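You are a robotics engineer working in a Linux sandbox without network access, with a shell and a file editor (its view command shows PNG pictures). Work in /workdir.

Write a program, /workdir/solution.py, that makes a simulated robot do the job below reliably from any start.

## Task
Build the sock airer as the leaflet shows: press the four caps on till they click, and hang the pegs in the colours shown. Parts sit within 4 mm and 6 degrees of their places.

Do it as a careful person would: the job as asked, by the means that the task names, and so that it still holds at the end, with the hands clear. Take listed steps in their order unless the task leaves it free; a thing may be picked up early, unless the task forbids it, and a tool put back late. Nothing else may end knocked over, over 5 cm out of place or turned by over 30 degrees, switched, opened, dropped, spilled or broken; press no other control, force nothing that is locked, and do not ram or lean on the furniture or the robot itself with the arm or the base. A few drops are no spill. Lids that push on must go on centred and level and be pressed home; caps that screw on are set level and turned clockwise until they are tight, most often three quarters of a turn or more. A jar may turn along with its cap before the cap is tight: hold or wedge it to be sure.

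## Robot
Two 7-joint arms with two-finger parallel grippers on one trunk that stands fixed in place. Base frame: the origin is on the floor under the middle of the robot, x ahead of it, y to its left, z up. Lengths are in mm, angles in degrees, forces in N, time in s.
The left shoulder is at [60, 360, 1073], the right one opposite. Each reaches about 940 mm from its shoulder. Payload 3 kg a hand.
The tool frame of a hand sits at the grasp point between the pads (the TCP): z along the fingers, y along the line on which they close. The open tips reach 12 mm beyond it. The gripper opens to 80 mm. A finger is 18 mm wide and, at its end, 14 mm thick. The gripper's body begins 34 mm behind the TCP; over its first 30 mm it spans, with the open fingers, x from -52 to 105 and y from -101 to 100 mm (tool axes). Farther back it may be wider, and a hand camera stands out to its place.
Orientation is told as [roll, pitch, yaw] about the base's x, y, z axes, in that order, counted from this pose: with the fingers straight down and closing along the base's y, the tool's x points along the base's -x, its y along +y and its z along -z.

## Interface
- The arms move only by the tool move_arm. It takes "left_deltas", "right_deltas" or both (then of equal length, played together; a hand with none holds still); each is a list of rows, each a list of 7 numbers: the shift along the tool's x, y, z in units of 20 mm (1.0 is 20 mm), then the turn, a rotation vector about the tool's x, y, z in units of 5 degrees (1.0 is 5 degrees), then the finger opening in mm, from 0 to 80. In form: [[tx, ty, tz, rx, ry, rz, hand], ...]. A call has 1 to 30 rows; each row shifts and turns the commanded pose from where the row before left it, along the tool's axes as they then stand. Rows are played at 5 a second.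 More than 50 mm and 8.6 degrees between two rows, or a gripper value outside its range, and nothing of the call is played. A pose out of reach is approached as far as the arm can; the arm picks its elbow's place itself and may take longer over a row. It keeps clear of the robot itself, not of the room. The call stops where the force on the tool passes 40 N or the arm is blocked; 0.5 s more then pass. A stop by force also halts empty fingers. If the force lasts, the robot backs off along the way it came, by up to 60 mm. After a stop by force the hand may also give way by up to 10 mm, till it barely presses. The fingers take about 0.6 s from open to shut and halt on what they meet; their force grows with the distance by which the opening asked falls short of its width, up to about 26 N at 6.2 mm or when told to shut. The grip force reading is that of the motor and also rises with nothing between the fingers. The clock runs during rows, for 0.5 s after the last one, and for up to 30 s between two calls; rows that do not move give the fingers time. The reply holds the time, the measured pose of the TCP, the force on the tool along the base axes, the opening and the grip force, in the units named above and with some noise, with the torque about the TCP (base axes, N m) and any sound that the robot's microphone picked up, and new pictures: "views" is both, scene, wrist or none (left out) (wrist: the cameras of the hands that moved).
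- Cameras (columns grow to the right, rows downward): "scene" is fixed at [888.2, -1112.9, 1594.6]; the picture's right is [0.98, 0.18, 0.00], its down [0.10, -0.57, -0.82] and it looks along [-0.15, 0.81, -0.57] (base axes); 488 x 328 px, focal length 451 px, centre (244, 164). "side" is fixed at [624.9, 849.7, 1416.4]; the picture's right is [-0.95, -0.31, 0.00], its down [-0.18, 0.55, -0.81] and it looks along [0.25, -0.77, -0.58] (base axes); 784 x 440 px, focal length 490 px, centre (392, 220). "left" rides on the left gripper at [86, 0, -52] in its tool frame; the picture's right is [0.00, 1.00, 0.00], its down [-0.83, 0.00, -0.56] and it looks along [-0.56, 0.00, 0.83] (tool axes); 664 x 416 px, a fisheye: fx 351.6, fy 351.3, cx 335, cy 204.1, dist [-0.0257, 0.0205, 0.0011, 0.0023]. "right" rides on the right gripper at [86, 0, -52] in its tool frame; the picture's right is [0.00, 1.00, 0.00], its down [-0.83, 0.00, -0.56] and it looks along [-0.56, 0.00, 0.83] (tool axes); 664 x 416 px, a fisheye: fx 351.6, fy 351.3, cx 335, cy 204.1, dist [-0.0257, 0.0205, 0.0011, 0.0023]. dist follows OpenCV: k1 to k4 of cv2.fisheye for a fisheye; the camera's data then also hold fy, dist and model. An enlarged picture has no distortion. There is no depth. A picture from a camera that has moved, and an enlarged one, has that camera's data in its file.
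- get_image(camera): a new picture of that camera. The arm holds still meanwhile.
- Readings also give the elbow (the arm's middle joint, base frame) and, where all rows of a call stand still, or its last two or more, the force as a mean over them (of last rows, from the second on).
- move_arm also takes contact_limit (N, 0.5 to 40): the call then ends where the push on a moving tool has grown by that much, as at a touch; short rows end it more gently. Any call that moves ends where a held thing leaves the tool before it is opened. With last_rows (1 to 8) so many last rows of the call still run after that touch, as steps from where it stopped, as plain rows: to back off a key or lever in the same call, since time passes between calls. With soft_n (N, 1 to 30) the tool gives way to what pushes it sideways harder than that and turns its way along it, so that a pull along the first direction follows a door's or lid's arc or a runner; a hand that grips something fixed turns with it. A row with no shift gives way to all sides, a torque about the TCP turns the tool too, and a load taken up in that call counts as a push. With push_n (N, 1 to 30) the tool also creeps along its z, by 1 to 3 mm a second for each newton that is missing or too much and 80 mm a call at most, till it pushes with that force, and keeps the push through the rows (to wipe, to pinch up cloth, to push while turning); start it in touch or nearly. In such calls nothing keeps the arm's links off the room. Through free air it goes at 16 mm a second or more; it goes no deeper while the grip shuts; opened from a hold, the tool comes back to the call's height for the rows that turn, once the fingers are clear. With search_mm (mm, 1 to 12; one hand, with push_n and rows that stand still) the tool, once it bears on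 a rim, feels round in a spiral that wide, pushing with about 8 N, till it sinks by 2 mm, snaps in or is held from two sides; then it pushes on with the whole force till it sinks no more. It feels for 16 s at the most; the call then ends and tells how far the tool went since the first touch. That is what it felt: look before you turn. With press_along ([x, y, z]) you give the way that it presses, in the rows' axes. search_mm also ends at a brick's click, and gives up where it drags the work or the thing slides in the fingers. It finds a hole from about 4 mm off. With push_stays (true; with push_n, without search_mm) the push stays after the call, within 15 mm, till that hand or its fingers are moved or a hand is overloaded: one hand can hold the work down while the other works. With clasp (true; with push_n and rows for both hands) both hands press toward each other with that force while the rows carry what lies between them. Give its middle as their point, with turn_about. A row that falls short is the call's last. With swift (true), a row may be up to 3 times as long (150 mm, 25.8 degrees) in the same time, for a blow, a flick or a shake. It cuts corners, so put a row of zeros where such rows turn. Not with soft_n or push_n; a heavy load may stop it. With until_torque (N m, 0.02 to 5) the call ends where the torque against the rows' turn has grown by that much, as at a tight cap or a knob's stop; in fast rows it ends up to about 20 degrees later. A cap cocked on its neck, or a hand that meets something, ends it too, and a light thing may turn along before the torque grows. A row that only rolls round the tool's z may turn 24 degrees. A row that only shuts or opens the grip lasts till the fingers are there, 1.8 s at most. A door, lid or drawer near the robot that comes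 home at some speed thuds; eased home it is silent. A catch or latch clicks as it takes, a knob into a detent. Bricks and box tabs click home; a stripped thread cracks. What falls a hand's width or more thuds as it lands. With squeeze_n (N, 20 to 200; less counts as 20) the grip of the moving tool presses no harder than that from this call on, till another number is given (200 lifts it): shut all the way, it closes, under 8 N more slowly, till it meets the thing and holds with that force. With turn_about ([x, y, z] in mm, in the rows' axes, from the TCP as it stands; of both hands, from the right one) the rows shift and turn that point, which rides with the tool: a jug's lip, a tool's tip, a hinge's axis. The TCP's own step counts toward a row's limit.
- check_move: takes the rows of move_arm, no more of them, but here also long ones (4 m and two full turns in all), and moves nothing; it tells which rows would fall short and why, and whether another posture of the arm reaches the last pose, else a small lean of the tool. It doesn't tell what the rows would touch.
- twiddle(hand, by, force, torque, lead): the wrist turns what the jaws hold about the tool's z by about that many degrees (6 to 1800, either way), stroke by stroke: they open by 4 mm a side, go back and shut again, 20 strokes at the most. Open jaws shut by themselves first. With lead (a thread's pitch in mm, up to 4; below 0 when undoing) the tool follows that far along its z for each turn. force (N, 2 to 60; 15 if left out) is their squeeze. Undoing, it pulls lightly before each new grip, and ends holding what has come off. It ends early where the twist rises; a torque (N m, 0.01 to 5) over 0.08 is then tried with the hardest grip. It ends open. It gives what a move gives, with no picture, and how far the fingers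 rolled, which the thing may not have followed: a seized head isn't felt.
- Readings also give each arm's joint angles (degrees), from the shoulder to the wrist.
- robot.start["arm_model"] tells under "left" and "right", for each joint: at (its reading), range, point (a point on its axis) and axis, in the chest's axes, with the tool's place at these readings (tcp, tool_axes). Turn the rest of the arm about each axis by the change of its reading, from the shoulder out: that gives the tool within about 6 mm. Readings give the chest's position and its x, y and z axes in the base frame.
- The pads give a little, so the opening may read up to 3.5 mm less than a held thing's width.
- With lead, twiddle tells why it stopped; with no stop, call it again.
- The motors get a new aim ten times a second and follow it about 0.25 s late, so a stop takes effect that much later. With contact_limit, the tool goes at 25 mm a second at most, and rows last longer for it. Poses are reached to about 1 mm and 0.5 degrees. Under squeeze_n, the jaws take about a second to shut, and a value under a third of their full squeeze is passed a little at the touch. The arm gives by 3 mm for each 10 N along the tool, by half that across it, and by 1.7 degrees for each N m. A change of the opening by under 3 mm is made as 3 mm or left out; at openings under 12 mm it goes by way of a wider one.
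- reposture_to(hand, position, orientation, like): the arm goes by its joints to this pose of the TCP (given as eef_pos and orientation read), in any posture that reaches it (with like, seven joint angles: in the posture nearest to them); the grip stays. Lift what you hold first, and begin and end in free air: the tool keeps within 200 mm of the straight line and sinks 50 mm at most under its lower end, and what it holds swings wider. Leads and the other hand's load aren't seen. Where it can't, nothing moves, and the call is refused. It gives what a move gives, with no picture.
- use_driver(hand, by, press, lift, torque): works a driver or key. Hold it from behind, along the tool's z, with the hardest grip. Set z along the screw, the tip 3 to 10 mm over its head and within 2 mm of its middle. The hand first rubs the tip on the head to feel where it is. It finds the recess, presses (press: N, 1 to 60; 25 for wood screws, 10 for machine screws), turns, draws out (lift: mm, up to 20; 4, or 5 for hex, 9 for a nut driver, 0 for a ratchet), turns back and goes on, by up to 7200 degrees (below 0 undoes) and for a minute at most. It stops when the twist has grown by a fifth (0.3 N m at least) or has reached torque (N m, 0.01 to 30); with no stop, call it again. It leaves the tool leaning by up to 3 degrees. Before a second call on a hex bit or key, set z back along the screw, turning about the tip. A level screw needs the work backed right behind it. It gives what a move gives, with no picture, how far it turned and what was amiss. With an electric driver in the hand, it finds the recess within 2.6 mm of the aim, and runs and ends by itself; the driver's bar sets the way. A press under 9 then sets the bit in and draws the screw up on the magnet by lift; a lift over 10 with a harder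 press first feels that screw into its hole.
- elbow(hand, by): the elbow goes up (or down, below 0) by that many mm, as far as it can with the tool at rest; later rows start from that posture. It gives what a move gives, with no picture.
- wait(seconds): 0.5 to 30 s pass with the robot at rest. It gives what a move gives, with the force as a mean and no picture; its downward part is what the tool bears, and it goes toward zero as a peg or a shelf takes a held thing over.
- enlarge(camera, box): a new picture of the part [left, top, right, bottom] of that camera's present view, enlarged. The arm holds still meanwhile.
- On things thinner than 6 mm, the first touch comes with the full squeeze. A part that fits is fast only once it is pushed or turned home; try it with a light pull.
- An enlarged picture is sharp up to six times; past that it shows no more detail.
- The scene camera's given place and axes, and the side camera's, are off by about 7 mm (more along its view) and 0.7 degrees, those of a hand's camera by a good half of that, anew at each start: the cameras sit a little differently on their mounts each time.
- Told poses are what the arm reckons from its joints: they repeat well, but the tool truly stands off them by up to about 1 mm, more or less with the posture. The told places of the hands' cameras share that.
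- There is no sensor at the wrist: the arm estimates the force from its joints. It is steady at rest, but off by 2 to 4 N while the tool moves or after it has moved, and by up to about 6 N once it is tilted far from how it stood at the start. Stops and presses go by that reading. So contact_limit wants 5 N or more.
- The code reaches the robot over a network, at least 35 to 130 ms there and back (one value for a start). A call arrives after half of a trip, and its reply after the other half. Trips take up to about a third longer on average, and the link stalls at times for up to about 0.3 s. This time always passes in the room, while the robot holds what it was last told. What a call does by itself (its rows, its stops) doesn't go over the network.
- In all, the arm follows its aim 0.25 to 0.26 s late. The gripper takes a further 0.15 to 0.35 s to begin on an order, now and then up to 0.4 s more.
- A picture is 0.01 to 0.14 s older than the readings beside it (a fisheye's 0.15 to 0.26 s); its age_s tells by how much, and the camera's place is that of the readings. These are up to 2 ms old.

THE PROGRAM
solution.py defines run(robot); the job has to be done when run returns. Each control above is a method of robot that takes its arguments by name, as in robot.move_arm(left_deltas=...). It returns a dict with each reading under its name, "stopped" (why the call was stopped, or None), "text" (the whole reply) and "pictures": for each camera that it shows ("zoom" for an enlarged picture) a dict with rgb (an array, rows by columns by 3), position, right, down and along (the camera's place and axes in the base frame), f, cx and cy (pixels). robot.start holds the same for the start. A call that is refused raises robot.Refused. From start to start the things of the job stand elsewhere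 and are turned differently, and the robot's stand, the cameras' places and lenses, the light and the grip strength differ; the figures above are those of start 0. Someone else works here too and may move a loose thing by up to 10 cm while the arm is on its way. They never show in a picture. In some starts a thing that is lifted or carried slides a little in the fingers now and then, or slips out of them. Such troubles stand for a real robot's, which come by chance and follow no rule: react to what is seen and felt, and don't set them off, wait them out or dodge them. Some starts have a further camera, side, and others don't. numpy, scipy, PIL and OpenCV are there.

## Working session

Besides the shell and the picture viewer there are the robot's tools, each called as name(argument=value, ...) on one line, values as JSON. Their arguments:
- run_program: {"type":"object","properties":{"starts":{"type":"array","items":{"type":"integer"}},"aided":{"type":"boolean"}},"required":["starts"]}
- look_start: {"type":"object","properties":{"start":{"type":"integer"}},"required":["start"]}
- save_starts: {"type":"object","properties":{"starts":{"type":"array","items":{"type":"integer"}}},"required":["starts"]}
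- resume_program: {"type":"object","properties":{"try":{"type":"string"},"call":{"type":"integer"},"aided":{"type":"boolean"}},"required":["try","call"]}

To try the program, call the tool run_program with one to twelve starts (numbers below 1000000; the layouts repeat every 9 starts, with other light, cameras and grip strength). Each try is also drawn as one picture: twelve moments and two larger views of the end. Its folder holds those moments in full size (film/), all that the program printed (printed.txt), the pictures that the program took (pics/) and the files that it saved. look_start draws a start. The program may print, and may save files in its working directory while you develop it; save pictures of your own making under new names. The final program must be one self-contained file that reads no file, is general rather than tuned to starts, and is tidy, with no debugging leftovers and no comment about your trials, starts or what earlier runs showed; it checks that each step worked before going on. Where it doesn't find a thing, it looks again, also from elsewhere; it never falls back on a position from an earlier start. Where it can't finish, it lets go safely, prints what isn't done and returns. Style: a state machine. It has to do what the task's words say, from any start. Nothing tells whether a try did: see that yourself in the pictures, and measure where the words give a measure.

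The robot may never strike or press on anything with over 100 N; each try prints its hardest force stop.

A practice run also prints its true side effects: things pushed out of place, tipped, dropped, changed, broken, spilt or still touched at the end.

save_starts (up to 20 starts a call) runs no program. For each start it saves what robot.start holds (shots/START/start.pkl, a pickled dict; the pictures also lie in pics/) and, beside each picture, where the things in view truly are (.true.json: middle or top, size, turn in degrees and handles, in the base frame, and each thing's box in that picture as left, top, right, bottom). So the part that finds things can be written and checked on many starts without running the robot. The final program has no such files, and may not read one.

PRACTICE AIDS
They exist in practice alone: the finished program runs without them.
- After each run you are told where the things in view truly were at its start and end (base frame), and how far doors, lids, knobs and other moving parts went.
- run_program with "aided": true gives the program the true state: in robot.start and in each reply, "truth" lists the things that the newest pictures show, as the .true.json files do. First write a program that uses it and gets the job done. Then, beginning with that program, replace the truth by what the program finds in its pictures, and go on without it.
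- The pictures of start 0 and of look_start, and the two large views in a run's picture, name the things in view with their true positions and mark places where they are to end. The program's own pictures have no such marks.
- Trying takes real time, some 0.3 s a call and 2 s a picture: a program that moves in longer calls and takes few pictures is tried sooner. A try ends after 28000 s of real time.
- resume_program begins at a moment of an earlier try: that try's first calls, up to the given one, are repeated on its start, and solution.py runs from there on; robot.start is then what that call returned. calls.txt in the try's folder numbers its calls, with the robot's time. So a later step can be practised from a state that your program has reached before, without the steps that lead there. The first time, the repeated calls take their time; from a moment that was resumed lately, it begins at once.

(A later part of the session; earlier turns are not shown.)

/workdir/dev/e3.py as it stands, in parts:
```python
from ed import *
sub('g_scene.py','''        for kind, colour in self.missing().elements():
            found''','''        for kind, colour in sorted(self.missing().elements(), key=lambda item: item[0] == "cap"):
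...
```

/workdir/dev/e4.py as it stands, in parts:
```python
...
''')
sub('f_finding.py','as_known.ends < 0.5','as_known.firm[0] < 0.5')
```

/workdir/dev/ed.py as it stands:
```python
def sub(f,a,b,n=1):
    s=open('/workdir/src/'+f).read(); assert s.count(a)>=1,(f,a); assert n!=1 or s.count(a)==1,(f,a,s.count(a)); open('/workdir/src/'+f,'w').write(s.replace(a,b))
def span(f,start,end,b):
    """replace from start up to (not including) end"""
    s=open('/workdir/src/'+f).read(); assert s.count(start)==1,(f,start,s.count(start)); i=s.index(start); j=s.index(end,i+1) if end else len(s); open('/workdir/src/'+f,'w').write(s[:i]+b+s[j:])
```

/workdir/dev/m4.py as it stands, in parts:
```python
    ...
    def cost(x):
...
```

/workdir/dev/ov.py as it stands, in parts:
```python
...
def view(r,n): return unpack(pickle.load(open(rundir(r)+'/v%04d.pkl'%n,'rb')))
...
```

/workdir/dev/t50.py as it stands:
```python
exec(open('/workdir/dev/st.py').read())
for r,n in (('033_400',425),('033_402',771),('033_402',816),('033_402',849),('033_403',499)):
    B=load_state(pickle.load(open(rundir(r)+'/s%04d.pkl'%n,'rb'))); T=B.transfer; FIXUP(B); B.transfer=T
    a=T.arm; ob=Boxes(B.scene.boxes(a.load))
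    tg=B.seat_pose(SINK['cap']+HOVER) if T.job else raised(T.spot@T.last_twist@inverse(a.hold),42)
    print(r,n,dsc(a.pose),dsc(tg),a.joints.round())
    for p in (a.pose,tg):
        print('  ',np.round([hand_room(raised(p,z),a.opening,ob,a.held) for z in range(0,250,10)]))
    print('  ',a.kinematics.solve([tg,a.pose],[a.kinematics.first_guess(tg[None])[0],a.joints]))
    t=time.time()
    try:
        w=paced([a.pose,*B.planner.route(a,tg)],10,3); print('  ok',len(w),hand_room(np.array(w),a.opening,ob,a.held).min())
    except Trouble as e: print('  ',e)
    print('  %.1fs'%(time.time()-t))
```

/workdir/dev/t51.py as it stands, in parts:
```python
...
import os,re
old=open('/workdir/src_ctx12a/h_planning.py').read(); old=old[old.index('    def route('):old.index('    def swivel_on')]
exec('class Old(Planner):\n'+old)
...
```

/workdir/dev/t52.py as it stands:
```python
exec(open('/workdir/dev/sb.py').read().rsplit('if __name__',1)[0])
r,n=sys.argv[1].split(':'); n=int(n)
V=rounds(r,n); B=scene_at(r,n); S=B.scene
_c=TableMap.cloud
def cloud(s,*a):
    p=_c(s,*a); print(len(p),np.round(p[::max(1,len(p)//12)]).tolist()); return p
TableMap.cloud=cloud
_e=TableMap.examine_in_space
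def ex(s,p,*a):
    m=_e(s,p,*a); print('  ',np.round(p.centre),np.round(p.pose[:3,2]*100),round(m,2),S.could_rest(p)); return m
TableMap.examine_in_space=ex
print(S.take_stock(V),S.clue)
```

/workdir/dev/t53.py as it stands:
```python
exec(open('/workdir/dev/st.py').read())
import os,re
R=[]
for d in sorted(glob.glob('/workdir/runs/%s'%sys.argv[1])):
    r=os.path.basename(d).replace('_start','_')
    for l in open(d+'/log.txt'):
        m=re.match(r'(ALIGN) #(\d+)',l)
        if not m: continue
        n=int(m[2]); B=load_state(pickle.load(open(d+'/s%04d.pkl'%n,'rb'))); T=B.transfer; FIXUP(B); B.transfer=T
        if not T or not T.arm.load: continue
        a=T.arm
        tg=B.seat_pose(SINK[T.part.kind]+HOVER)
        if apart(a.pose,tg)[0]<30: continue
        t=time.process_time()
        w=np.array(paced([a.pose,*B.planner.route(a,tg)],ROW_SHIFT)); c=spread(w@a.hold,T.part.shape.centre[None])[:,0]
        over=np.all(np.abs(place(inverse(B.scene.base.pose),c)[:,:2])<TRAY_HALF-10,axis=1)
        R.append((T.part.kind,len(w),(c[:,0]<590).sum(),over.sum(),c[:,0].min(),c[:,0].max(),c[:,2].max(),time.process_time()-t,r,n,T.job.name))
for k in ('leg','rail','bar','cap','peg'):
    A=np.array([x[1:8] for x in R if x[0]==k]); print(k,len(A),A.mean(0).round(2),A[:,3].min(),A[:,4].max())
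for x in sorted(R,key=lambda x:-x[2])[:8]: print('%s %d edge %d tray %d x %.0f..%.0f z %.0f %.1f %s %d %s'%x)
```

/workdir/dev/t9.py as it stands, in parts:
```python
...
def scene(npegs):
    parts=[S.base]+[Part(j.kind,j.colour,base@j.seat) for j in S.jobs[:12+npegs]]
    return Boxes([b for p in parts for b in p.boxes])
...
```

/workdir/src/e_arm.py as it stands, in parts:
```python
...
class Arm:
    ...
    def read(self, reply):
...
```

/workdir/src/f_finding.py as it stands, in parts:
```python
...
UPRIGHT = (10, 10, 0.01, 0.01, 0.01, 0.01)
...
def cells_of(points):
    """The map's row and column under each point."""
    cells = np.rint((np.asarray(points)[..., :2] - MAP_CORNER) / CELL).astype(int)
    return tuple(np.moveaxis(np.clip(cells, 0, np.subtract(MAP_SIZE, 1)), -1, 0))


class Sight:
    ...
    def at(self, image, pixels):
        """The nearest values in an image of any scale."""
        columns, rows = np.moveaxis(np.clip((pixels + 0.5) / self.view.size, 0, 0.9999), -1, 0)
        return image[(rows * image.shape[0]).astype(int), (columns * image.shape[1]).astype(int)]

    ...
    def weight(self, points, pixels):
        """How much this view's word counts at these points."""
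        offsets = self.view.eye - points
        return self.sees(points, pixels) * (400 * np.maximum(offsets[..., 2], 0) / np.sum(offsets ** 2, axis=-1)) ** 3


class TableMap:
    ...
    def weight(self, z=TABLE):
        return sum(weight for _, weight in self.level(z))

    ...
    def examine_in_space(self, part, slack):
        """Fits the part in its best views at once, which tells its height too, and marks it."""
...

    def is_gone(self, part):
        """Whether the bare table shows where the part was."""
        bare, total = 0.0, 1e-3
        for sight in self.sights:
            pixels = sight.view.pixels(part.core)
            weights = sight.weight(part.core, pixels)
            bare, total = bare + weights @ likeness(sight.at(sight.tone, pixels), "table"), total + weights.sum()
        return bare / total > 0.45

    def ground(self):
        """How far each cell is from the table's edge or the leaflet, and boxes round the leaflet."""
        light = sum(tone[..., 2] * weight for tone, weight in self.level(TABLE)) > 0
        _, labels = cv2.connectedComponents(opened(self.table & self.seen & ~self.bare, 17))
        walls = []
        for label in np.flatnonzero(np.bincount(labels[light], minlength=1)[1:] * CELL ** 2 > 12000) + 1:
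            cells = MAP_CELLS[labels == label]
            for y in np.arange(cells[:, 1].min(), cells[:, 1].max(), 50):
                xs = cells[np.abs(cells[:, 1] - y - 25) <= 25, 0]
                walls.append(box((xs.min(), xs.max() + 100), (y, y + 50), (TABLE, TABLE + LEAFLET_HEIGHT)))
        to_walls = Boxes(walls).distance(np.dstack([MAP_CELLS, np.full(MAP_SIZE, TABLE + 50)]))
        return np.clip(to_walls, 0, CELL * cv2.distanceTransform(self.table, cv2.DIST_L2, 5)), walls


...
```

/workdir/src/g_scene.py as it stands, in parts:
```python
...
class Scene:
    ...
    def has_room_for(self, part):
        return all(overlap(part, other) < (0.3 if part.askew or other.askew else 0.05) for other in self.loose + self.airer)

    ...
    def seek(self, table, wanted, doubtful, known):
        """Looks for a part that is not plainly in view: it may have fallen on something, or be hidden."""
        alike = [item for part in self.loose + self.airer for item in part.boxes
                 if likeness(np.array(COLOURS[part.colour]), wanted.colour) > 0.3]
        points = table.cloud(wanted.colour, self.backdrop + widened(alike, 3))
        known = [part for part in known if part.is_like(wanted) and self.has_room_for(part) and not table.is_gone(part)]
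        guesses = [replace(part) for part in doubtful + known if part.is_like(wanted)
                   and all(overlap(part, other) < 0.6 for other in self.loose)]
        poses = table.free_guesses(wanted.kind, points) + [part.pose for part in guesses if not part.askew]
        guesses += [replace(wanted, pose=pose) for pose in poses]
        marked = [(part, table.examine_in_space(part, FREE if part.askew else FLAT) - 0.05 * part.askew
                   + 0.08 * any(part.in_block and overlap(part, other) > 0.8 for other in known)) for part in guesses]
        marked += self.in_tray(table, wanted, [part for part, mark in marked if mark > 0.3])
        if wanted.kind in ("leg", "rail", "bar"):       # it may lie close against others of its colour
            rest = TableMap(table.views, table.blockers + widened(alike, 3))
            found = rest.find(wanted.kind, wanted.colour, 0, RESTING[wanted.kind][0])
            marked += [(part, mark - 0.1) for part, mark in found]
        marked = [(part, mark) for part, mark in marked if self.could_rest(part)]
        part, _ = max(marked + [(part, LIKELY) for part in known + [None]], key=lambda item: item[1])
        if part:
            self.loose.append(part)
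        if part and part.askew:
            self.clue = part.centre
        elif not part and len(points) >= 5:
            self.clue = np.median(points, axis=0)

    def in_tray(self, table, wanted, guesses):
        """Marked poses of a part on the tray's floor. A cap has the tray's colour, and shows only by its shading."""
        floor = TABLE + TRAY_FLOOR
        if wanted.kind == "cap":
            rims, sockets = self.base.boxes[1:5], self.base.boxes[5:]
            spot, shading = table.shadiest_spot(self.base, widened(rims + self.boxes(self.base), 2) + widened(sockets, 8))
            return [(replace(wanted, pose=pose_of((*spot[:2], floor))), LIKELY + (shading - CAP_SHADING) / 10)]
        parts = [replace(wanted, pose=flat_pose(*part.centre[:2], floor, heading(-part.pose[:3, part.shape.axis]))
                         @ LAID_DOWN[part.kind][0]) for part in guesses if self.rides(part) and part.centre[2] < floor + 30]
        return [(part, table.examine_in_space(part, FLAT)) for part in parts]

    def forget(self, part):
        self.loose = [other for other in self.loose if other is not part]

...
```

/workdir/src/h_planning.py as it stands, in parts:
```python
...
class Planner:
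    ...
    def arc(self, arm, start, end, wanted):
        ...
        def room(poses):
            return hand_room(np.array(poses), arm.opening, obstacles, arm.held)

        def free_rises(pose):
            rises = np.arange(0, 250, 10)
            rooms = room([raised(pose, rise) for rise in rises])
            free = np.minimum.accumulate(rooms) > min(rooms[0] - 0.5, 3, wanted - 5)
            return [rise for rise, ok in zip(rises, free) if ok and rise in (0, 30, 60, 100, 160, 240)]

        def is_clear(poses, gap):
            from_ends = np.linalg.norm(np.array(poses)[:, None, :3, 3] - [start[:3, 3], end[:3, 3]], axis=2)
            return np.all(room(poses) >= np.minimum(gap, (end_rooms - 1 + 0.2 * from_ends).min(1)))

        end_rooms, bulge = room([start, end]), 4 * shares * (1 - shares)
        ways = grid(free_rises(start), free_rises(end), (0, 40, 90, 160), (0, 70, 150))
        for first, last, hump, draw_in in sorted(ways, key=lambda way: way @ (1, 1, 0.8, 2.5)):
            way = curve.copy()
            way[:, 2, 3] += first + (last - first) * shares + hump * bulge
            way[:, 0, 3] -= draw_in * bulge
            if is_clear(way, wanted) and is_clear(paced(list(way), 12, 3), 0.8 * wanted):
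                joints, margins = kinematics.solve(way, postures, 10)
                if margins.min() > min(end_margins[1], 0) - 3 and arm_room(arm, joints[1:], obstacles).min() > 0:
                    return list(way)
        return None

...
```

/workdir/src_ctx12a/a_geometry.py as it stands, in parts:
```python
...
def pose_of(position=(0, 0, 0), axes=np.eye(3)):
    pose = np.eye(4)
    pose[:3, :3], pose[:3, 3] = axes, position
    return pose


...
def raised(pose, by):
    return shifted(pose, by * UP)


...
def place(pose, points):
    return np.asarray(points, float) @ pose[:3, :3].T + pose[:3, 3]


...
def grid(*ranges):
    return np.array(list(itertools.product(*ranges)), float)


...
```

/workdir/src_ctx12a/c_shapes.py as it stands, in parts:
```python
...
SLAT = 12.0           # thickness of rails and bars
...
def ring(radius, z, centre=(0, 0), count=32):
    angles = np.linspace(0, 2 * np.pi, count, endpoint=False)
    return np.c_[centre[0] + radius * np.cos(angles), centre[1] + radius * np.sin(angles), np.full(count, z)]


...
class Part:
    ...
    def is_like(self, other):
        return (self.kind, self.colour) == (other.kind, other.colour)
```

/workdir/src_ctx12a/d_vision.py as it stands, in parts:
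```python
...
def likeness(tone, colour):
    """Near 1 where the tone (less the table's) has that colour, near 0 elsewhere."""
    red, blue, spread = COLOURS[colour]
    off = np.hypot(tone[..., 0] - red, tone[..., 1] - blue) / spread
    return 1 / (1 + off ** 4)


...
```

```bash
cd /workdir/dev; export OMP_NUM_THREADS=1; python3 - <<'E'
exec(open('ed.py').read())
sub('h_planning.py','''        end_rooms, bulge = room([start, end]), 4 * shares * (1 - shares)
        ways = grid(free_rises(start), free_rises(end), (0, 40, 90, 160), (0, 70, 150))
        for first, last, hump, draw_in in sorted(ways, key=lambda way: way @ (1, 1, 0.8, 2.5)):
''','''        def cost(first, last, hump, draw_in):
            """Short ways are best, and those that keep a load over the table."""
            margins = self.scene.ground[cells_of(curve[:, :3, 3] - np.outer(draw_in * bulge, X))]
            return first + last + 0.8 * hump + 2.5 * abs(draw_in) + 20 * bool(arm.load) * max(25 - margins.min(), 0)

        end_rooms, bulge = room([start, end]), 4 * shares * (1 - shares)
        ways = grid(free_rises(start), free_rises(end), (0, 40, 90, 160), (0, 70, 150, -40, -80))
        for first, last, hump, draw_in in sorted(ways, key=lambda way: cost(*way)):
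''')
E
python3 ld.py; python3 t53.py '030_start30[03]'; python3 t50.py | grep -v "^   [\[(]\|^       "
```

```text
leg 8 [ 23.62   0.     8.   661.53 790.22 990.9    0.23] 604.909532643827 860.225809940309
rail 4 [  17.25    0.      7.    644.14  697.25 1053.88    0.21] 614.0423732810766 708.931215283307
bar 4 [  18.75    0.      5.25  675.83  760.24 1025.03    0.22] 612.6135746513683 795.6015967954796
cap 10 [  15.5     0.      5.6   643.85  725.2  1040.83    0.19] 601.6206922524635 790.4899169731782
peg 18 [  15.17    0.      5.61  684.1   817.63 1056.13    0.17] 609.1411554455949 885.1552743515228
leg 23 edge 0 tray 3 x 758..860 z 927 0.1 030_300 83 far right leg
leg 23 edge 0 tray 14 x 609..770 z 1054 0.4 030_300 115 near right leg
leg 18 edge 0 tray 6 x 673..770 z 989 0.2 030_300 154 far left leg
leg 22 edge 0 tray 8 x 605..769 z 989 0.3 030_300 192 near left leg
rail 19 edge 0 tray 10 x 627..686 z 1062 0.4 030_300 212 right rail
rail 17 edge 0 tray 4 x 660..687 z 1044 0.1 030_300 236 left rail
bar 20 edge 0 tray 4 x 740..796 z 1042 0.2 030_300 256 far bar
bar 20 edge 0 tray 8 x 613..737 z 1022 0.2 030_300 279 near bar
033_400 425 (668,-228,785) y135 l-10 (610,118,990) y135 l-10 [  -8.   42.   19.  105.   -7.   42. -122.]
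  ok 77 12.066287994384766
  2.0s
033_402 771 (647,-192,801) y73 l-15 (684,-338,796) y-149 l-3 [  0.  34.  15. 119.  16.  20. -75.]
  ok 46 17.99725341796875
  1.1s
033_402 816 (647,-192,802) y72 l-16 (719,-268,796) y-150 l-3 [  2.  34.  13. 119.  20.  21. -78.]
  ok 56 28.903297424316406
  2.1s
033_402 849 (647,-191,801) y72 l-16 (719,-269,795) y-150 l-3 [ -8.  36.  23. 120.   6.  19. -68.]
  ok 56 28.617870330810547
  2.2s
033_403 499 (729,-252,800) y-171 l16 (659,-324,801) y-119 l16 [ -24.   48.   33.  105.  -54.   25. -144.]
  ok 116 2.752197265625
  3.3s
```

```bash
cd /workdir/dev; export OMP_NUM_THREADS=1; python3 - <<'E'
exec(open('ed.py').read())
span('f_finding.py','''    def is_gone(self, part):''','''    def ground(self):''','''    def share_of(self, colour, points):
        """How much of this colour the views show at these points."""
        alike, total = 0.0, 1e-3
        for sight in self.sights:
            pixels = sight.view.pixels(points)
            weights = sight.weight(points, pixels)
            alike, total = alike + weights @ likeness(sight.at(sight.tone, pixels), colour), total + weights.sum()
        return alike / total

''')
sub('g_scene.py','''        known = [part for part in known if part.is_like(wanted) and self.has_room_for(part) and not table.is_gone(part)]
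''','''        known = [part for part in known if part.is_like(wanted) and self.has_room_for(part)
                 and table.share_of("table", part.core) < 0.45]
''')
sub('g_scene.py','''        if wanted.kind in ("leg", "rail", "bar"):       # it may lie''','''        if wanted.kind == "cap":
            marked += self.on_slats(table, wanted)
        elif wanted.kind != "peg":       # it may lie''')
sub('g_scene.py','''    def forget(self, part):''','''    def on_slats(self, table, cap):
        """Marked poses of a cap that stands on a rail or a bar."""
        feet = [raised(pose_of(spot), SLAT / 2) for part in self.fitted if part.kind in ("rail", "bar") for spot in part.core]
        shares = [table.share_of(cap.colour, place(foot, ring(5, 5, count=8))) for foot in feet]
        caps = [replace(cap, pose=feet[k]) for k in np.argsort(shares)[-4:] if shares[k] > 0.5]
        return [(cap, table.examine_in_space(cap, UPRIGHT)) for cap in caps]

    def forget(self, part):''')
E
python3 ld.py; for n in 381 388 397 404; do python3 t52.py 033_410:$n | tail -n 5; done; python3 t52.py 033_400:$(ls ../runs/033_start400/round* | tail -n 30 | head -1 | sed 's/.*round0*//; s/.pkl//') | tail -n 5
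```

```text
   [ 851. -401.  802.] [ 53. -43. -73.] 0.5 True
   [ 833. -388.  786.] [ -1.   2. 100.] 0.55 False
   [ 833. -388.  786.] [ -1.   2. 100.] 0.56 False
0 []
[('cap', 'teal')] None
0 []
   [1032.  449.  750.] [  -0.   -0. -100.] 0.42 False
   [1032.  449.  750.] [  -1.    2. -100.] 0.42 False
[('cap', 'teal')] None
42 [[745.0, 125.0, 966.0], [750.0, 120.0, 972.0], [760.0, 105.0, 960.0], [760.0, 110.0, 960.0], [765.0, 100.0, 960.0], [765.0, 110.0, 954.0], [765.0, 115.0, 960.0], [770.0, 100.0, 948.0], [770.0, 105.0, 948.0], [770.0, 110.0, 954.0], [770.0, 115.0, 960.0], [775.0, 100.0, 954.0], [775.0, 110.0, 954.0], [780.0, 105.0, 954.0]]
   [771. 106. 953.] [ 91. -40. -13.] 0.65 True
   [767. 108. 954.] [-94.  32.  11.] 0.74 True
[] [766.85 107.51 953.97]
42 [[745.0, 125.0, 966.0], [750.0, 120.0, 972.0], [760.0, 105.0, 960.0], [760.0, 110.0, 960.0], [765.0, 100.0, 960.0], [765.0, 110.0, 954.0], [765.0, 115.0, 960.0], [770.0, 100.0, 948.0], [770.0, 105.0, 948.0], [770.0, 110.0, 954.0], [770.0, 115.0, 960.0], [775.0, 100.0, 954.0], [775.0, 110.0, 954.0], [780.0, 105.0, 954.0]]
   [771. 106. 953.] [ 91. -40. -13.] 0.65 True
   [767. 108. 954.] [-94.  32.  11.] 0.74 True
[] [766.85 107.51 953.97]
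[] None
```

```bash
cd /workdir; ls; wc -l src/*.py; ls dev; ls -d 0* tries/* 2>/dev/null | tail -30
```

```text
dev
pics
runs
shots
solution.py
src
src_ctx10a
src_ctx11a
src_ctx12a
src_ctx4
src_ctx7
src_ctx8a
src_ctx9a
start0
view
   153 src/a_geometry.py
   140 src/b_kinematics.py
   231 src/c_shapes.py
   219 src/d_vision.py
   231 src/e_arm.py
   330 src/f_finding.py
   242 src/g_scene.py
   493 src/h_planning.py
   130 src/hh_hauling.py
   261 src/hi_fishing.py
   603 src/i_builder.py
  3033 total
cal1.py
cal2.py
col.py
d1.py
dbg.py
dm.py
e1.py
e10.py
e11.py
e12.py
e13.py
e2.py
e20.py
e21.py
e22.py
e23.py
e3.py
e4.py
e5.py
e6.py
e7.py
e8.py
e9.py
e_b.npy
e_right0.npy
ed.py
f1.py
f2.py
f3.py
inhand.pkl
inhand0.pkl
inhand1.pkl
kfit.py
lay.py
layouts.pkl
ld.py
lg.sh
m1.log
m1.py
m2.log
m2.py
m3.py
m4.py
mk.py
mklay.py
mklay2.py
mock.log
mock.py
mont.py
multi.py
ov.py
p1.py
post.pkl
q.py
rf.py
rows.pkl
s1.py
s2.py
sb.py
shade
show.py
show.sh
st.py
t1.py
t10.py
t11.py
t12.py
t13.py
t14.py
t15.py
t16.py
t17.py
t18.py
t19.py
t2.py
t20.py
t21.py
t22.py
t23.py
t24.py
t25.py
t26.py
t27.py
t28.py
t29.py
t3.py
t30.py
t31.py
t32.py
t33.py
t34.py
t35.py
t36.py
t37.py
t38.py
t39.py
t4.py
t40.py
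t41.py
t42.py
t43.py
t44.py
t45.py
t46.py
t47.py
t48.py
t49.py
t5.py
t50.py
t51.py
t52.py
t53.py
t6.py
t7.py
t8.py
t9.py
tb.py
vt.py
w1.py
x1.py
x_haul.py
x_post.py
x_tray.py
xlib.py
z.py
```

```bash
cd /workdir; cat src/i_builder.py
```

```text
# --------------------------------------------------------------------------
# The state machine
# --------------------------------------------------------------------------

LOOKOUTS = ((630, 310, 1030, 15), (660, 180, 1060, -15))
ASIDE = ((0, 0), (40, -150), (40, 150), (90, 40))
SEATED = {"leg": (2, 2, 0.5, 1.5, 1.5, 1), "rail": (3, 3, 1, 0.1, 1, 1.5), "bar": (3, 3, 1, 0.1, 1, 1.5),
          "cap": (1.5, 1.5, 3, 1, 1, 0.01), "peg": (1.5, 1.5, 3, 2, 2, 0.01)}
PLAY = {"leg": (4, 4, 0.01, 1, 1, 1), "rail": (4, 4, 0.01, 0.01, 0.01, 2), "bar": (4, 4, 0.01, 0.01, 0.01, 2)}
HOPS = (0, 2.5, -2.5, 5, -5)      # tries at a seat, along the line of sight, where the camera is least sure
MOST_VIEWS = 11
MOST_SETBACKS = 12       # in a row, with no part fitted in between
MOST_DETOURS = 24        # likewise: moves of parts or of the base that fit nothing


class State(Enum):
    LOOK_ROUND = auto()
    READ_LEAFLET = auto()
    TAKE_STOCK = auto()
    LOOK_CLOSER = auto()
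    CHOOSE = auto()
    BRING_HOME = auto()
    MOVE_BASE = auto()
    RETRIEVE = auto()
    MAKE_ROOM = auto()
    NUDGE = auto()
    FISH = auto()
    SIGHT_SEAT = auto()
    REACH = auto()
    GRASP = auto()
    LAY_DOWN = auto()
    ALIGN = auto()
    INSERT = auto()
    PRESS = auto()
    RELEASE = auto()
    VERIFY = auto()
    TAMP = auto()
    RECOVER = auto()
    GIVE_UP = auto()
    INSPECT = auto()
    FINISH = auto()
    DONE = auto()


class Builder:
    """Each state is the method of the same name, which gives the next state."""

    def __init__(self, robot):
        self.robot = robot
        self.arms = [Arm(robot, "right"), Arm(robot, "left")]
        self.scene = Scene()
        self.planner, self.hauler = Planner(self.scene, self.arms), Hauler(self.scene, self.arms)
        self.views, self.stale = [], True
        self.transfer = self.haul = self.stray = self.catch = self.failed = None
        self.setbacks = self.detours = self.searches = self.tries = 0

    def run(self, state=State.LOOK_ROUND):
        while state is not State.DONE:
            try:
                state = getattr(self, state.name.lower())()
            except (Trouble, self.robot.Refused) as trouble:
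                print(f"Setback in {state.name}: {trouble}")
                self.setbacks, self.failed = self.setbacks + 1, state
                state = State.RECOVER if self.setbacks < MOST_SETBACKS else State.GIVE_UP

    def drive(self, arm, target, opening=None, onward=()):
        """Takes a hand to the target, in a posture that also suits the poses it is to go on to."""
        way = paced([arm.pose, *self.planner.route(arm, target)], 15, 3)
        stop, swivel = self.planner.swivel_on(arm, way, list(onward))
        if swivel:
            arm.go(*way[:stop + 1], rest=1)
            arm.swivel(swivel)
        arm.go(*way[stop:], rest=2, opening=opening)

    def travel(self, arm, target, opening=None, onward=()):
        for other in self.arms:
            if other is not arm:
                self.park(other)
        self.drive(arm, target, opening, onward)

    def park(self, arm):
        if not arm.parked:
            self.drive(arm, arm.parking)

    def go_to_lookout(self, arm, lookout, opening):
        (x, y, z, lean), (dx, dy) = lookout, ASIDE[self.searches % len(ASIDE)]
        self.travel(arm, pose_of((x + dx, arm.side * (y + dy), z), hand_axes(0, lean)), opening)

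    # ---- finding out how things stand

    def look_round(self):
        self.views = self.views if self.searches else []
        for arm in self.arms:
            self.go_to_lookout(arm, LOOKOUTS[0], 80)
            if not arm.calibrated:
                arm.calibrate()
            down = arm.look()
            arm.table_tone = down.table_tone = commonest_tone(down)
            self.go_to_lookout(arm, LOOKOUTS[1], 80)
            self.views += [down, arm.look()]
        return State.TAKE_STOCK if self.scene.jobs else State.READ_LEAFLET

    def read_leaflet(self):
        for arm, view in zip(self.arms[::-1], self.views[::-2]):
            for window in plan_windows(view):
                self.go_to_lookout(arm, LOOKOUTS[1], 80)
                colours = read_plan(arm.enlarge(window))
                if colours:
                    print("Pegs from left to right:", colours)
                    self.scene.jobs = leaflet_jobs(colours)
                    return State.TAKE_STOCK
        self.searches += 1
        raise Trouble("the leaflet's plan is not to be seen")

    def take_stock(self):
        self.searches += 1
        self.views = self.views[-MOST_VIEWS:]
        missing = self.scene.take_stock(self.views)
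        if missing:
            print("Not seen yet:", ", ".join(f"{colour} {kind}" for kind, colour in missing))
        has_clue = self.scene.clue is not None
        if self.searches == 1 and (has_clue or missing and self.scene.fitted):
            return State.LOOK_CLOSER
        if missing and self.searches < len(ASIDE) and not any(part.askew for part in self.scene.loose):
            return State.LOOK_CLOSER if has_clue and self.searches % 2 else State.LOOK_ROUND
        self.stale, self.searches = False, 0
        return State.CHOOSE

    def look_closer(self):
        """Looks from three sides at where a missing part seems to be, or else into the tray."""
        point = self.scene.base.centre if self.scene.clue is None else self.scene.clue
        for yaws in ((60, 90, 120), (-30, 0, 30), (-60, -90, -120)):
            self.views.append(self.look_at(point, 230, self.arms, None, yaws))
        return State.TAKE_STOCK

    def choose(self):
        if self.stale:
            return State.LOOK_ROUND
        scene, planner, job = self.scene, self.planner, self.scene.next_job
        if job is None:
            return State.INSPECT
        self.detours += 1
        if self.detours > MOST_DETOURS + self.setbacks:
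            return State.GIVE_UP
        if job.part:
            return self.tamp_again(job)
        astray = not (scene.fitted and self.failed is State.BRING_HOME) and self.hauler.way_home()
        if not scene.fitted:
            if astray:
                return State.BRING_HOME
            self.transfer = planner.laying_aside(planner.caps_shut_in())
            if self.transfer:
                return State.REACH
        parts = [part for part in scene.parts_for(job) if not part.askew]
        fallen = [part for part in scene.loose if part.askew and (self.setbacks < 6 or part.is_like(job) and not parts)]
        if fallen:
            self.stray = max(fallen, key=lambda part: part.centre[2])
            return State.RETRIEVE
        if not parts:
            self.setbacks += 3       # each search for it has been thorough
            raise Trouble(f"there is no part for the {job.name}")
        with scene.airer_at(SITE if astray else scene.base.pose):
            self.transfer = planner.direct(job, parts) or planner.relay(job, parts)
        if not self.transfer:
            self.stray = parts[self.setbacks % len(parts)]
            return State.RETRIEVE
        if astray:
            return State.BRING_HOME
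        return State.SIGHT_SEAT if self.transfer.job and job.kind in ("leg", "rail", "bar") else State.REACH

    # ---- moving the base

    def bring_home(self):
        way = self.hauler.way_home()
        in_the_way = self.hauler.parts_in(way)
        if not in_the_way:
            return self.haul_toward(way[0])
        self.transfer, self.stray = self.planner.laying_aside(in_the_way, self.hauler.sweep(way)), in_the_way[0]
        return State.REACH if self.transfer else State.RETRIEVE

    def haul_toward(self, site):
        self.haul = self.hauler.haul(site)
        if not self.haul:
            raise Trouble("no hand can move the base")
        return State.MOVE_BASE

    def find_base(self, view, reach, pivot=None):
        base = self.scene.base
        fit = fit_shape([(view, base.shape)], base.colour, base.pose, FLAT, reach, pivot=pivot,
                        blockers=self.scene.boxes(base))
        if not fit.good(0.45):
            raise Trouble("the base is not where it was")
        self.scene.move_base(fit.pose)

    def move_base(self):
        haul, base, bare = self.haul, self.scene.base, not self.scene.fitted
        arm = haul.arm
        self.travel(arm, raised(base.pose @ haul.clear, 80), haul.opening, [base.pose @ haul.clear])
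        if bare:
            self.find_base(arm.look(), 7)
        arm.go(raised(base.pose @ haul.clear, 25))
        if arm.feel(base.pose @ haul.clear)["stopped"]:
            raise Trouble("the fingers met something over the base")
        if haul.shuts:
            arm.grip(0)
        way = [slid(base.pose, haul.site, share) @ haul.bearing for share in np.linspace(0, 1, 31)]
        stopped = arm.follow(way, step=10, turning=4)["stopped"]
        reached = arm.pose @ inverse(haul.bearing)
        self.scene.move_base(flat_pose(*reached[:2, 3], TABLE, heading(reached[:3, 0])))
        if haul.shuts:
            arm.grip(haul.opening)
        arm.go(*(raised(base.pose @ haul.clear, by) for by in (5, 80)), step=16, rest=2)
        if stopped:
            raise Trouble("the base does not slide")
        if not bare:
            return State.LOOK_ROUND
        self.find_base(arm.look(), 16)
        return State.CHOOSE

    # ---- getting at a part that has fallen on something, or lies out of reach

    def retrieve(self):
        keep_out = self.hauler.sweep(self.hauler.way_home())
        has_outline = not (self.stray.kind == "cap" and self.scene.rides(self.stray))
        self.transfer = self.planner.laying_aside([self.stray] * has_outline, keep_out)
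        if self.transfer:
            return State.REACH
        catch = self.catch = Angler(self.scene, self.stray).catch(self.arms)
        if catch:
            (tool,), (held,), opening = catch.touch.tools, catch.touch.outcomes, catch.touch.opening
            self.transfer = self.planner.landing(catch.arm, catch.part, tool, held, opening, keep_out)
        return State.FISH if self.transfer else State.MAKE_ROOM

    def make_room(self):
        """Takes away a peg that is in the hand's way, or nudges the part, or moves the airer."""
        scene, part = self.scene, self.stray
        pegs = scene.pegs_round(part)
        blocked = pegs and Angler(scene, part, pegs).catch(self.arms)
        if not blocked:
            self.catch = Nudger(scene, part).catch(self.arms)
            if self.catch:
                return State.NUDGE
            blocked = pegs and Nudger(scene, part, pegs).catch(self.arms)
        if blocked:
            return self.take_away(min(pegs, key=blocked.room_from))
        way = way_to_free(part, self.hauler, Angler) or way_to_free(part, self.hauler, Nudger) or self.hauler.way_home()
        if not way:
            self.planner.failed_picks.clear()
            raise Trouble(f"no hand can fetch the {part.colour} {part.kind}")
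        return self.haul_toward(way[0])

    def take_away(self, peg):
        if peg in self.scene.fitted:
            self.scene.unhang(peg)
        self.transfer = self.planner.laying_aside([peg], self.hauler.sweep(self.hauler.way_home()))
        if not self.transfer:
            raise Trouble(f"the {peg.colour} peg is in the way")
        return State.REACH

    def wriggle_in(self):
        arm, way_in = self.catch.arm, self.catch.way_out[:0:-1]
        self.travel(arm, way_in[0], self.catch.touch.opening, self.catch.way_out[::-1])
        return arm.thread(way_in, 10)

    def wriggle_out(self):
        arm = self.catch.arm
        if not any(arm.thread(self.catch.way_out, limit) for limit in (10, 20, 30)):
            raise Trouble(f"the {arm.name} hand is hemmed in")

    def nudge(self):
        arm, touch = self.catch.arm, self.catch.touch
        if self.wriggle_in():
            if touch.presses:
                arm.feel(raised(arm.pose, -3 * DRAG_GAP), 5, step=2)
            start = raised(arm.pose, -1.5 * touch.presses)
            arm.follow([start, shifted(start, touch.strokes[0])], step=5, contact_limit=20 if touch.presses else 10)
        self.wriggle_out()
        self.scene.forget(self.catch.part)
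        self.stale = True
        return State.CHOOSE

    def fish(self):
        arm, part = self.catch.arm, self.catch.part
        if self.wriggle_in():
            arm.grip(0)
            if 7 < arm.opening < part.shape.width + 8:
                self.take_hold()
            else:
                arm.grip(self.catch.touch.opening)
        self.wriggle_out()
        if not arm.load:
            raise Trouble(f"the fingers missed the {part.kind}")
        part.askew = True
        return State.LAY_DOWN

    # ---- fetching a part

    def find_fitted(self, job, view, pivot):
        """Sees where a part that is already on really stands, round that point."""
        scene, part = self.scene, job.part
        fit = fit_shape([(view, part.shape)], part.colour, part.pose, PLAY[part.kind], 6, pivot=pivot,
                        blockers=scene.boxes(part))
        if not fit.good(0.45):
            scene.doubt(job)
            raise Trouble(f"the {job.name} is not where it was")
        if part.kind != "leg" and np.linalg.norm(place(fit.pose, part.shape.core) - part.core, axis=1).max() > 6:
            scene.move_base(fit.pose @ inverse(part.pose) @ scene.base.pose)       # the whole airer has been pushed
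            self.stale = True
        part.pose, job.doubted = fit.pose, False

    def look_at(self, point, distance, arms, part, yaws=range(0, 360, 30)):
        arm, tool = self.planner.viewpoint(point, distance, arms, self.scene.boxes(part), yaws)
        self.travel(arm, tool)
        return arm.look()

    def sight_seat(self):
        """A leg or slat in the hand spoils the view of its seat, so that is looked at first."""
        job, arms = self.transfer.job, [self.transfer.arm]
        if job.kind == "leg":
            mouth = place(self.scene.goal(job), SINK["leg"] * UP)
            self.find_base(self.look_at(mouth, 150, arms, self.scene.base), 6, mouth)
        for support in job.on:
            pin = self.scene.pin(job, support.part)
            self.find_fitted(support, self.look_at(pin, 150, arms, support.part), pin)
        return State.REACH

    def reach(self):
        transfer, scene = self.transfer, self.scene
        arm, part = transfer.arm, transfer.part
        self.travel(arm, transfer.pick @ BACKED_OFF, transfer.first_opening, [transfer.pick])
        view = arm.look()
        fit = refit_closely(part, view, scene.boxes(part))
        if not fit.good(0.5 if self.setbacks or part.askew else 0.7):
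            raise Trouble(f"the {part.kind} is not where it was")
        shift, angle = apart(part.pose, fit.pose)
        part.pose = fit.pose
        if shift > 12 or angle > 15:
            return State.CHOOSE
        fingers = place(transfer.pick, finger_balls(transfer.first_opening)[:, :3])
        for other in scene.loose:
            if other is not part and Boxes(other.boxes).distance(fingers).min() < 10:
                fit = refit(other, view, 4, scene.boxes(other))
                other.pose = fit.pose if fit.good(0.7, 60) else other.pose
        transfer.first_opening = self.planner.roomiest_opening(transfer)
        return State.GRASP

    def grasp(self):
        transfer = self.transfer
        arm, part = transfer.arm, transfer.part
        for aside in (0, 1.3, -1.3):
            pick = transfer.pick @ pose_of(aside * Y)
            arm.go(pick @ pose_of(-25 * UP), step=14, rest=2, opening=transfer.first_opening)
            arm.settle(pick @ pose_of(-25 * UP))
            stopped = arm.feel(pick)["stopped"]
            if not stopped:
                arm.settle(pick)
                break
            if "blocked" in stopped:
                raise Trouble(f"the {arm.name} arm met something on its way to the {part.kind}")
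            if part.askew and apart(arm.pose, pick)[0] < 4:
                break
        else:
            raise Trouble(f"the fingers met something beside the {part.kind}")
        arm.grip(0)
        if not arm.holds(transfer.grasp.width or part.shape.width):
            raise Trouble(f"the fingers missed the {part.kind}")
        self.take_hold(aside)
        eased = self.planner.easing(part) @ arm.pose
        arm.go(eased, raised(eased, self.planner.lift_for(part) or LIFT[part.kind]), step=14)
        self.tries = 0
        return State.ALIGN if transfer.job else State.LAY_DOWN

    def take_hold(self, aside=0.0):
        transfer = self.transfer
        arm, part = transfer.arm, transfer.part
        self.planner.failed_picks.clear()
        transfer.origin = part.pose = part.pose @ transfer.first_twist
        arm.load, arm.hold, arm.span = part, pose_of(aside * Y) @ inverse(arm.pose) @ part.pose, arm.opening

    def lay_down(self):
        transfer = self.transfer
        arm, part = transfer.arm, transfer.part
        down = transfer.spot @ transfer.last_twist @ inverse(arm.hold)
        self.travel(arm, raised(down, LIFT[part.kind]), onward=[down, down @ BACKED_OFF])
        arm.feel(raised(down, -0.5))
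        arrived = apart(arm.pose, down)[0] < 3
        self.let_go(arm, transfer.last_opening)
        may_roll = part.kind in ("cap", "peg") and transfer.spot[2, 2] < 0.9
        self.stale |= part.askew or may_roll or not arrived
        part.pose, part.askew = transfer.spot, False
        return State.CHOOSE

    def let_go(self, arm, opening):
        arm.load = None
        arm.grip(opening)
        arm.go(arm.pose @ BACKED_OFF, step=14, rest=2)

    # ---- fitting it

    def seat_pose(self, height=0.0):
        """The tool's pose with the held part that high above its seat."""
        transfer = self.transfer
        return raised(self.scene.goal(transfer.job) @ transfer.last_twist @ inverse(transfer.arm.hold), height)

    def find_support(self, view):
        job, base = self.transfer.job, self.scene.base
        seat = self.scene.goal(job)[:3, 3]
        if job.kind == "leg":
            # This view is too flat to tell how far off the socket is, so it counts sideways only.
            before, side = base.pose, self.transfer.arm.pose[:3, 1]
            self.find_base(view, 6, seat)
            self.scene.move_base(shifted(before, side * (side @ (self.scene.goal(job)[:3, 3] - seat))))
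        elif job.kind in ("cap", "peg"):
            self.find_fitted(job.on[0], view, np.r_[seat[:2], job.on[0].part.centre[2]])

    def align(self):
        arm, part = self.transfer.arm, self.transfer.part
        hover = SINK[part.kind] + HOVER
        self.travel(arm, self.seat_pose(hover), onward=[self.seat_pose(), self.seat_pose() @ BACKED_OFF])
        for _ in range(3):
            view = arm.look()
            arm.find_load(view, self.scene.boxes(part))
            self.find_support(view)
            shift, angle = apart(arm.pose, self.seat_pose(hover))
            if shift < 2.5 and angle < 2:
                return State.INSERT
            if angle > 10 and not self.planner.can_work_at(arm, self.seat_pose(), hover):
                raise Trouble(f"the {part.kind} has slid too far in the fingers")
            arm.go(self.seat_pose(hover), step=8, rest=2)
        raise Trouble(f"the {part.kind} cannot be lined up")

    def insert(self):
        arm, part = self.transfer.arm, self.transfer.part
        seat = shifted(self.seat_pose(), HOPS[self.tries] * np.cross(arm.pose[:3, 1], UP))
        mouth = raised(seat, SINK[part.kind] + 5)
        arm.clicked = False
        arm.go(mouth, step=8)
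        arm.settle(mouth)
        for limit in (10,) if part.kind == "peg" else (12, 12, 16):     # a peg swings in the fingers if it is forced
            arm.feel(raised(seat, -1), limit, step=3)
            short = arm.pose[2, 3] - seat[2, 3]
            if short < (6 if part.kind == "cap" else 2.5):
                return State.PRESS if part.kind == "cap" else State.RELEASE
            seat[:2, 3] = arm.pose[:2, 3]       # a chamfer may have led the part aside
        self.tries += 1
        arm.go(raised(seat, SINK[part.kind] + HOVER), step=8, rest=2)
        if self.tries == len(HOPS):
            raise Trouble(f"the {part.kind} does not go in")
        return State.ALIGN

    def press(self):
        self.transfer.arm.press((13, 22))
        return State.RELEASE

    def release(self):
        transfer = self.transfer
        self.scene.forget(transfer.part)
        transfer.job.part, transfer.job.clicked = transfer.part, transfer.arm.clicked
        transfer.part.pose = self.scene.goal(transfer.job)
        self.let_go(transfer.arm, transfer.last_opening)
        return State.VERIFY

    def is_seated(self, job, view):
        part, goal = job.part, self.scene.goal(job)
        fit = fit_shape([(view, part.shape)], part.colour, goal, SEATED[part.kind], 5, goal[:3, :3],
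                        blockers=self.scene.boxes(part))
        offset = (fit.pose - goal)[:3, 3] * (1, 1, 0.6)      # heights are less well seen from above
        return fit.good(0.45, 12) and np.linalg.norm(offset) < 5 and apart(fit.pose, goal)[1] < 4

    def confirm(self, job, view):
        """Checks that the job's part is in its place: in this view or, in doubt, from above."""
        part = job.part
        if not self.is_seated(job, view):
            top = place(part.pose, part.shape.corners[:, 2].max() * UP)
            if not self.is_seated(job, self.look_at(top, max(130, part.shape.corners[:, 0].max() * 1.5), self.arms, part)):
                job.part, job.done = None, False
                raise Trouble(f"the {job.name} is not in its place")

    def verify(self):
        job, arm = self.transfer.job, self.transfer.arm
        self.confirm(job, arm.look())
        if job.kind == "cap" and not job.clicked:
            return State.TAMP
        job.done, self.setbacks, self.detours = True, 0, 0
        print("Fitted the", job.name)
        return State.CHOOSE

    def tamp(self):
        """Presses on a cap with the tips of the shut fingers."""
        arm, job, cap = self.transfer.arm, self.transfer.job, self.transfer.part
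        arm.clicked = False
        if apart(arm.pose, self.seat_pose() @ BACKED_OFF)[0] > 10:
            self.travel(arm, self.seat_pose() @ BACKED_OFF)
        axes = arm.pose[:3, :3]
        edge = (FINGER_HALF * np.clip(-axes[2, 0] / 0.05, -1, 1), 0, TIP)
        touch = pose_of(place(cap.pose, CAP_HEIGHT * UP), axes) @ pose_of(np.negative(edge))
        arm.grip(0)
        arm.go(raised(touch, 10), step=10)
        arm.settle(raised(touch, 8))
        arm.press((20, 30))
        arm.go(raised(touch, 10), step=10)
        arm.go(self.seat_pose() @ BACKED_OFF, step=14, rest=4, opening=self.transfer.last_opening)
        job.clicked |= arm.clicked
        if not job.clicked:
            job.part = None
            raise Trouble("the cap does not click")
        return State.VERIFY

    def tamp_again(self, job):
        self.transfer = self.planner.direct(job, [job.part])
        if not self.transfer:
            raise Trouble(f"no hand can get at the {job.name}")
        self.transfer.arm.hold = inverse(self.transfer.grasp.pose)
        return State.TAMP

    # ---- setbacks, and the end

    def recover(self):
        transfer = self.transfer
        if transfer and transfer.arm.load:
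            arm = transfer.arm
            hover = SINK[arm.load.kind] + HOVER
            at_seat = transfer.job and apart(arm.pose, self.seat_pose())[0] < hover + 10
            if not arm.still_holds():
                if at_seat:
                    return State.RELEASE
            elif transfer.layings < 3:
                if at_seat:
                    arm.follow([raised(arm.pose, self.seat_pose(hover + 30)[2, 3] - arm.pose[2, 3])], step=8)
                self.stale, self.transfer = True, self.way_back(transfer)
                return State.LAY_DOWN
        elif self.failed in (State.REACH, State.GRASP):
            self.planner.failed_picks.append(transfer.pick)
        self.stale = True
        for arm in self.arms:
            self.get_clear(arm)
        if transfer:
            self.scene.forget(transfer.part)
        self.transfer = None
        return State.CHOOSE

    def way_back(self, transfer):
        """A part that sits as it was grasped goes back where it was; any other goes to a free spot."""
        arm, part = transfer.arm, transfer.part
        back = replace(transfer, spot=transfer.origin, last_twist=np.eye(4), last_opening=transfer.first_opening)
        shift, angle = apart(inverse(arm.hold), transfer.grasp.pose)
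        if part.askew or self.failed in (State.INSERT, State.LAY_DOWN) or shift > 4 or angle > 8:
            keep_out = self.hauler.sweep(self.hauler.way_home())
            back = self.planner.landing(arm, part, arm.pose, part.pose, arm.opening + 14, keep_out) or back
        return replace(back, job=None, origin=transfer.origin, layings=transfer.layings + 1)

    def get_clear(self, arm):
        """Sets down what the hand still holds, and draws it back from whatever it is close to."""
        if arm.load and arm.still_holds():
            arm.follow([raised(arm.pose, TABLE - arm.load.skin[:, 2].min())], contact_limit=6, step=5)
        arm.load = None
        if arm.asked == 0:
            arm.grip(arm.opening + 12)
        if hand_room(arm.pose, arm.opening, Boxes(self.scene.boxes())) < 10:
            arm.follow([arm.pose @ BACKED_OFF], step=14)

    def give_up(self):
        """The other caps and pegs can still go on if one of them cannot; all else ends the job."""
        job = self.scene.next_job
        if not job or job.kind not in ("cap", "peg"):
            return State.FINISH
        print("Giving up on the", job.name)
        job.given_up, self.setbacks, self.detours = True, 0, 0
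        return State.RECOVER

    def inspect(self):
        """Looks the finished airer over, and closely at any part that seems amiss."""
        scene = self.scene
        if any(arm.popped for arm in self.arms):
            print("A cap may have come loose.")
            for arm in self.arms:
                arm.popped = False
            for job in scene.jobs:
                job.done &= job.kind != "cap"
            return State.CHOOSE
        arm, tool = self.planner.viewpoint(place(scene.base.pose, 200 * UP), 230, self.arms, [], (0, 180))
        self.travel(arm, tool, 80)
        view = arm.look()
        for job in scene.jobs:
            if job.done and job.kind in ("cap", "peg"):
                self.confirm(job, view)
        return State.FINISH

    def finish(self):
        for step, arm in itertools.product((self.get_clear, self.park), self.arms):
            try:
                step(arm)
            except (Trouble, self.robot.Refused) as trouble:
                print("While clearing the hands:", trouble)
        undone = [job.name for job in self.scene.jobs if not job.done] if self.scene.jobs else ["whole airer"]
        print("Not done: " + ", ".join(undone) if undone else "The airer is built.")
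        return State.DONE


def run(robot):
    Builder(robot).run()
```

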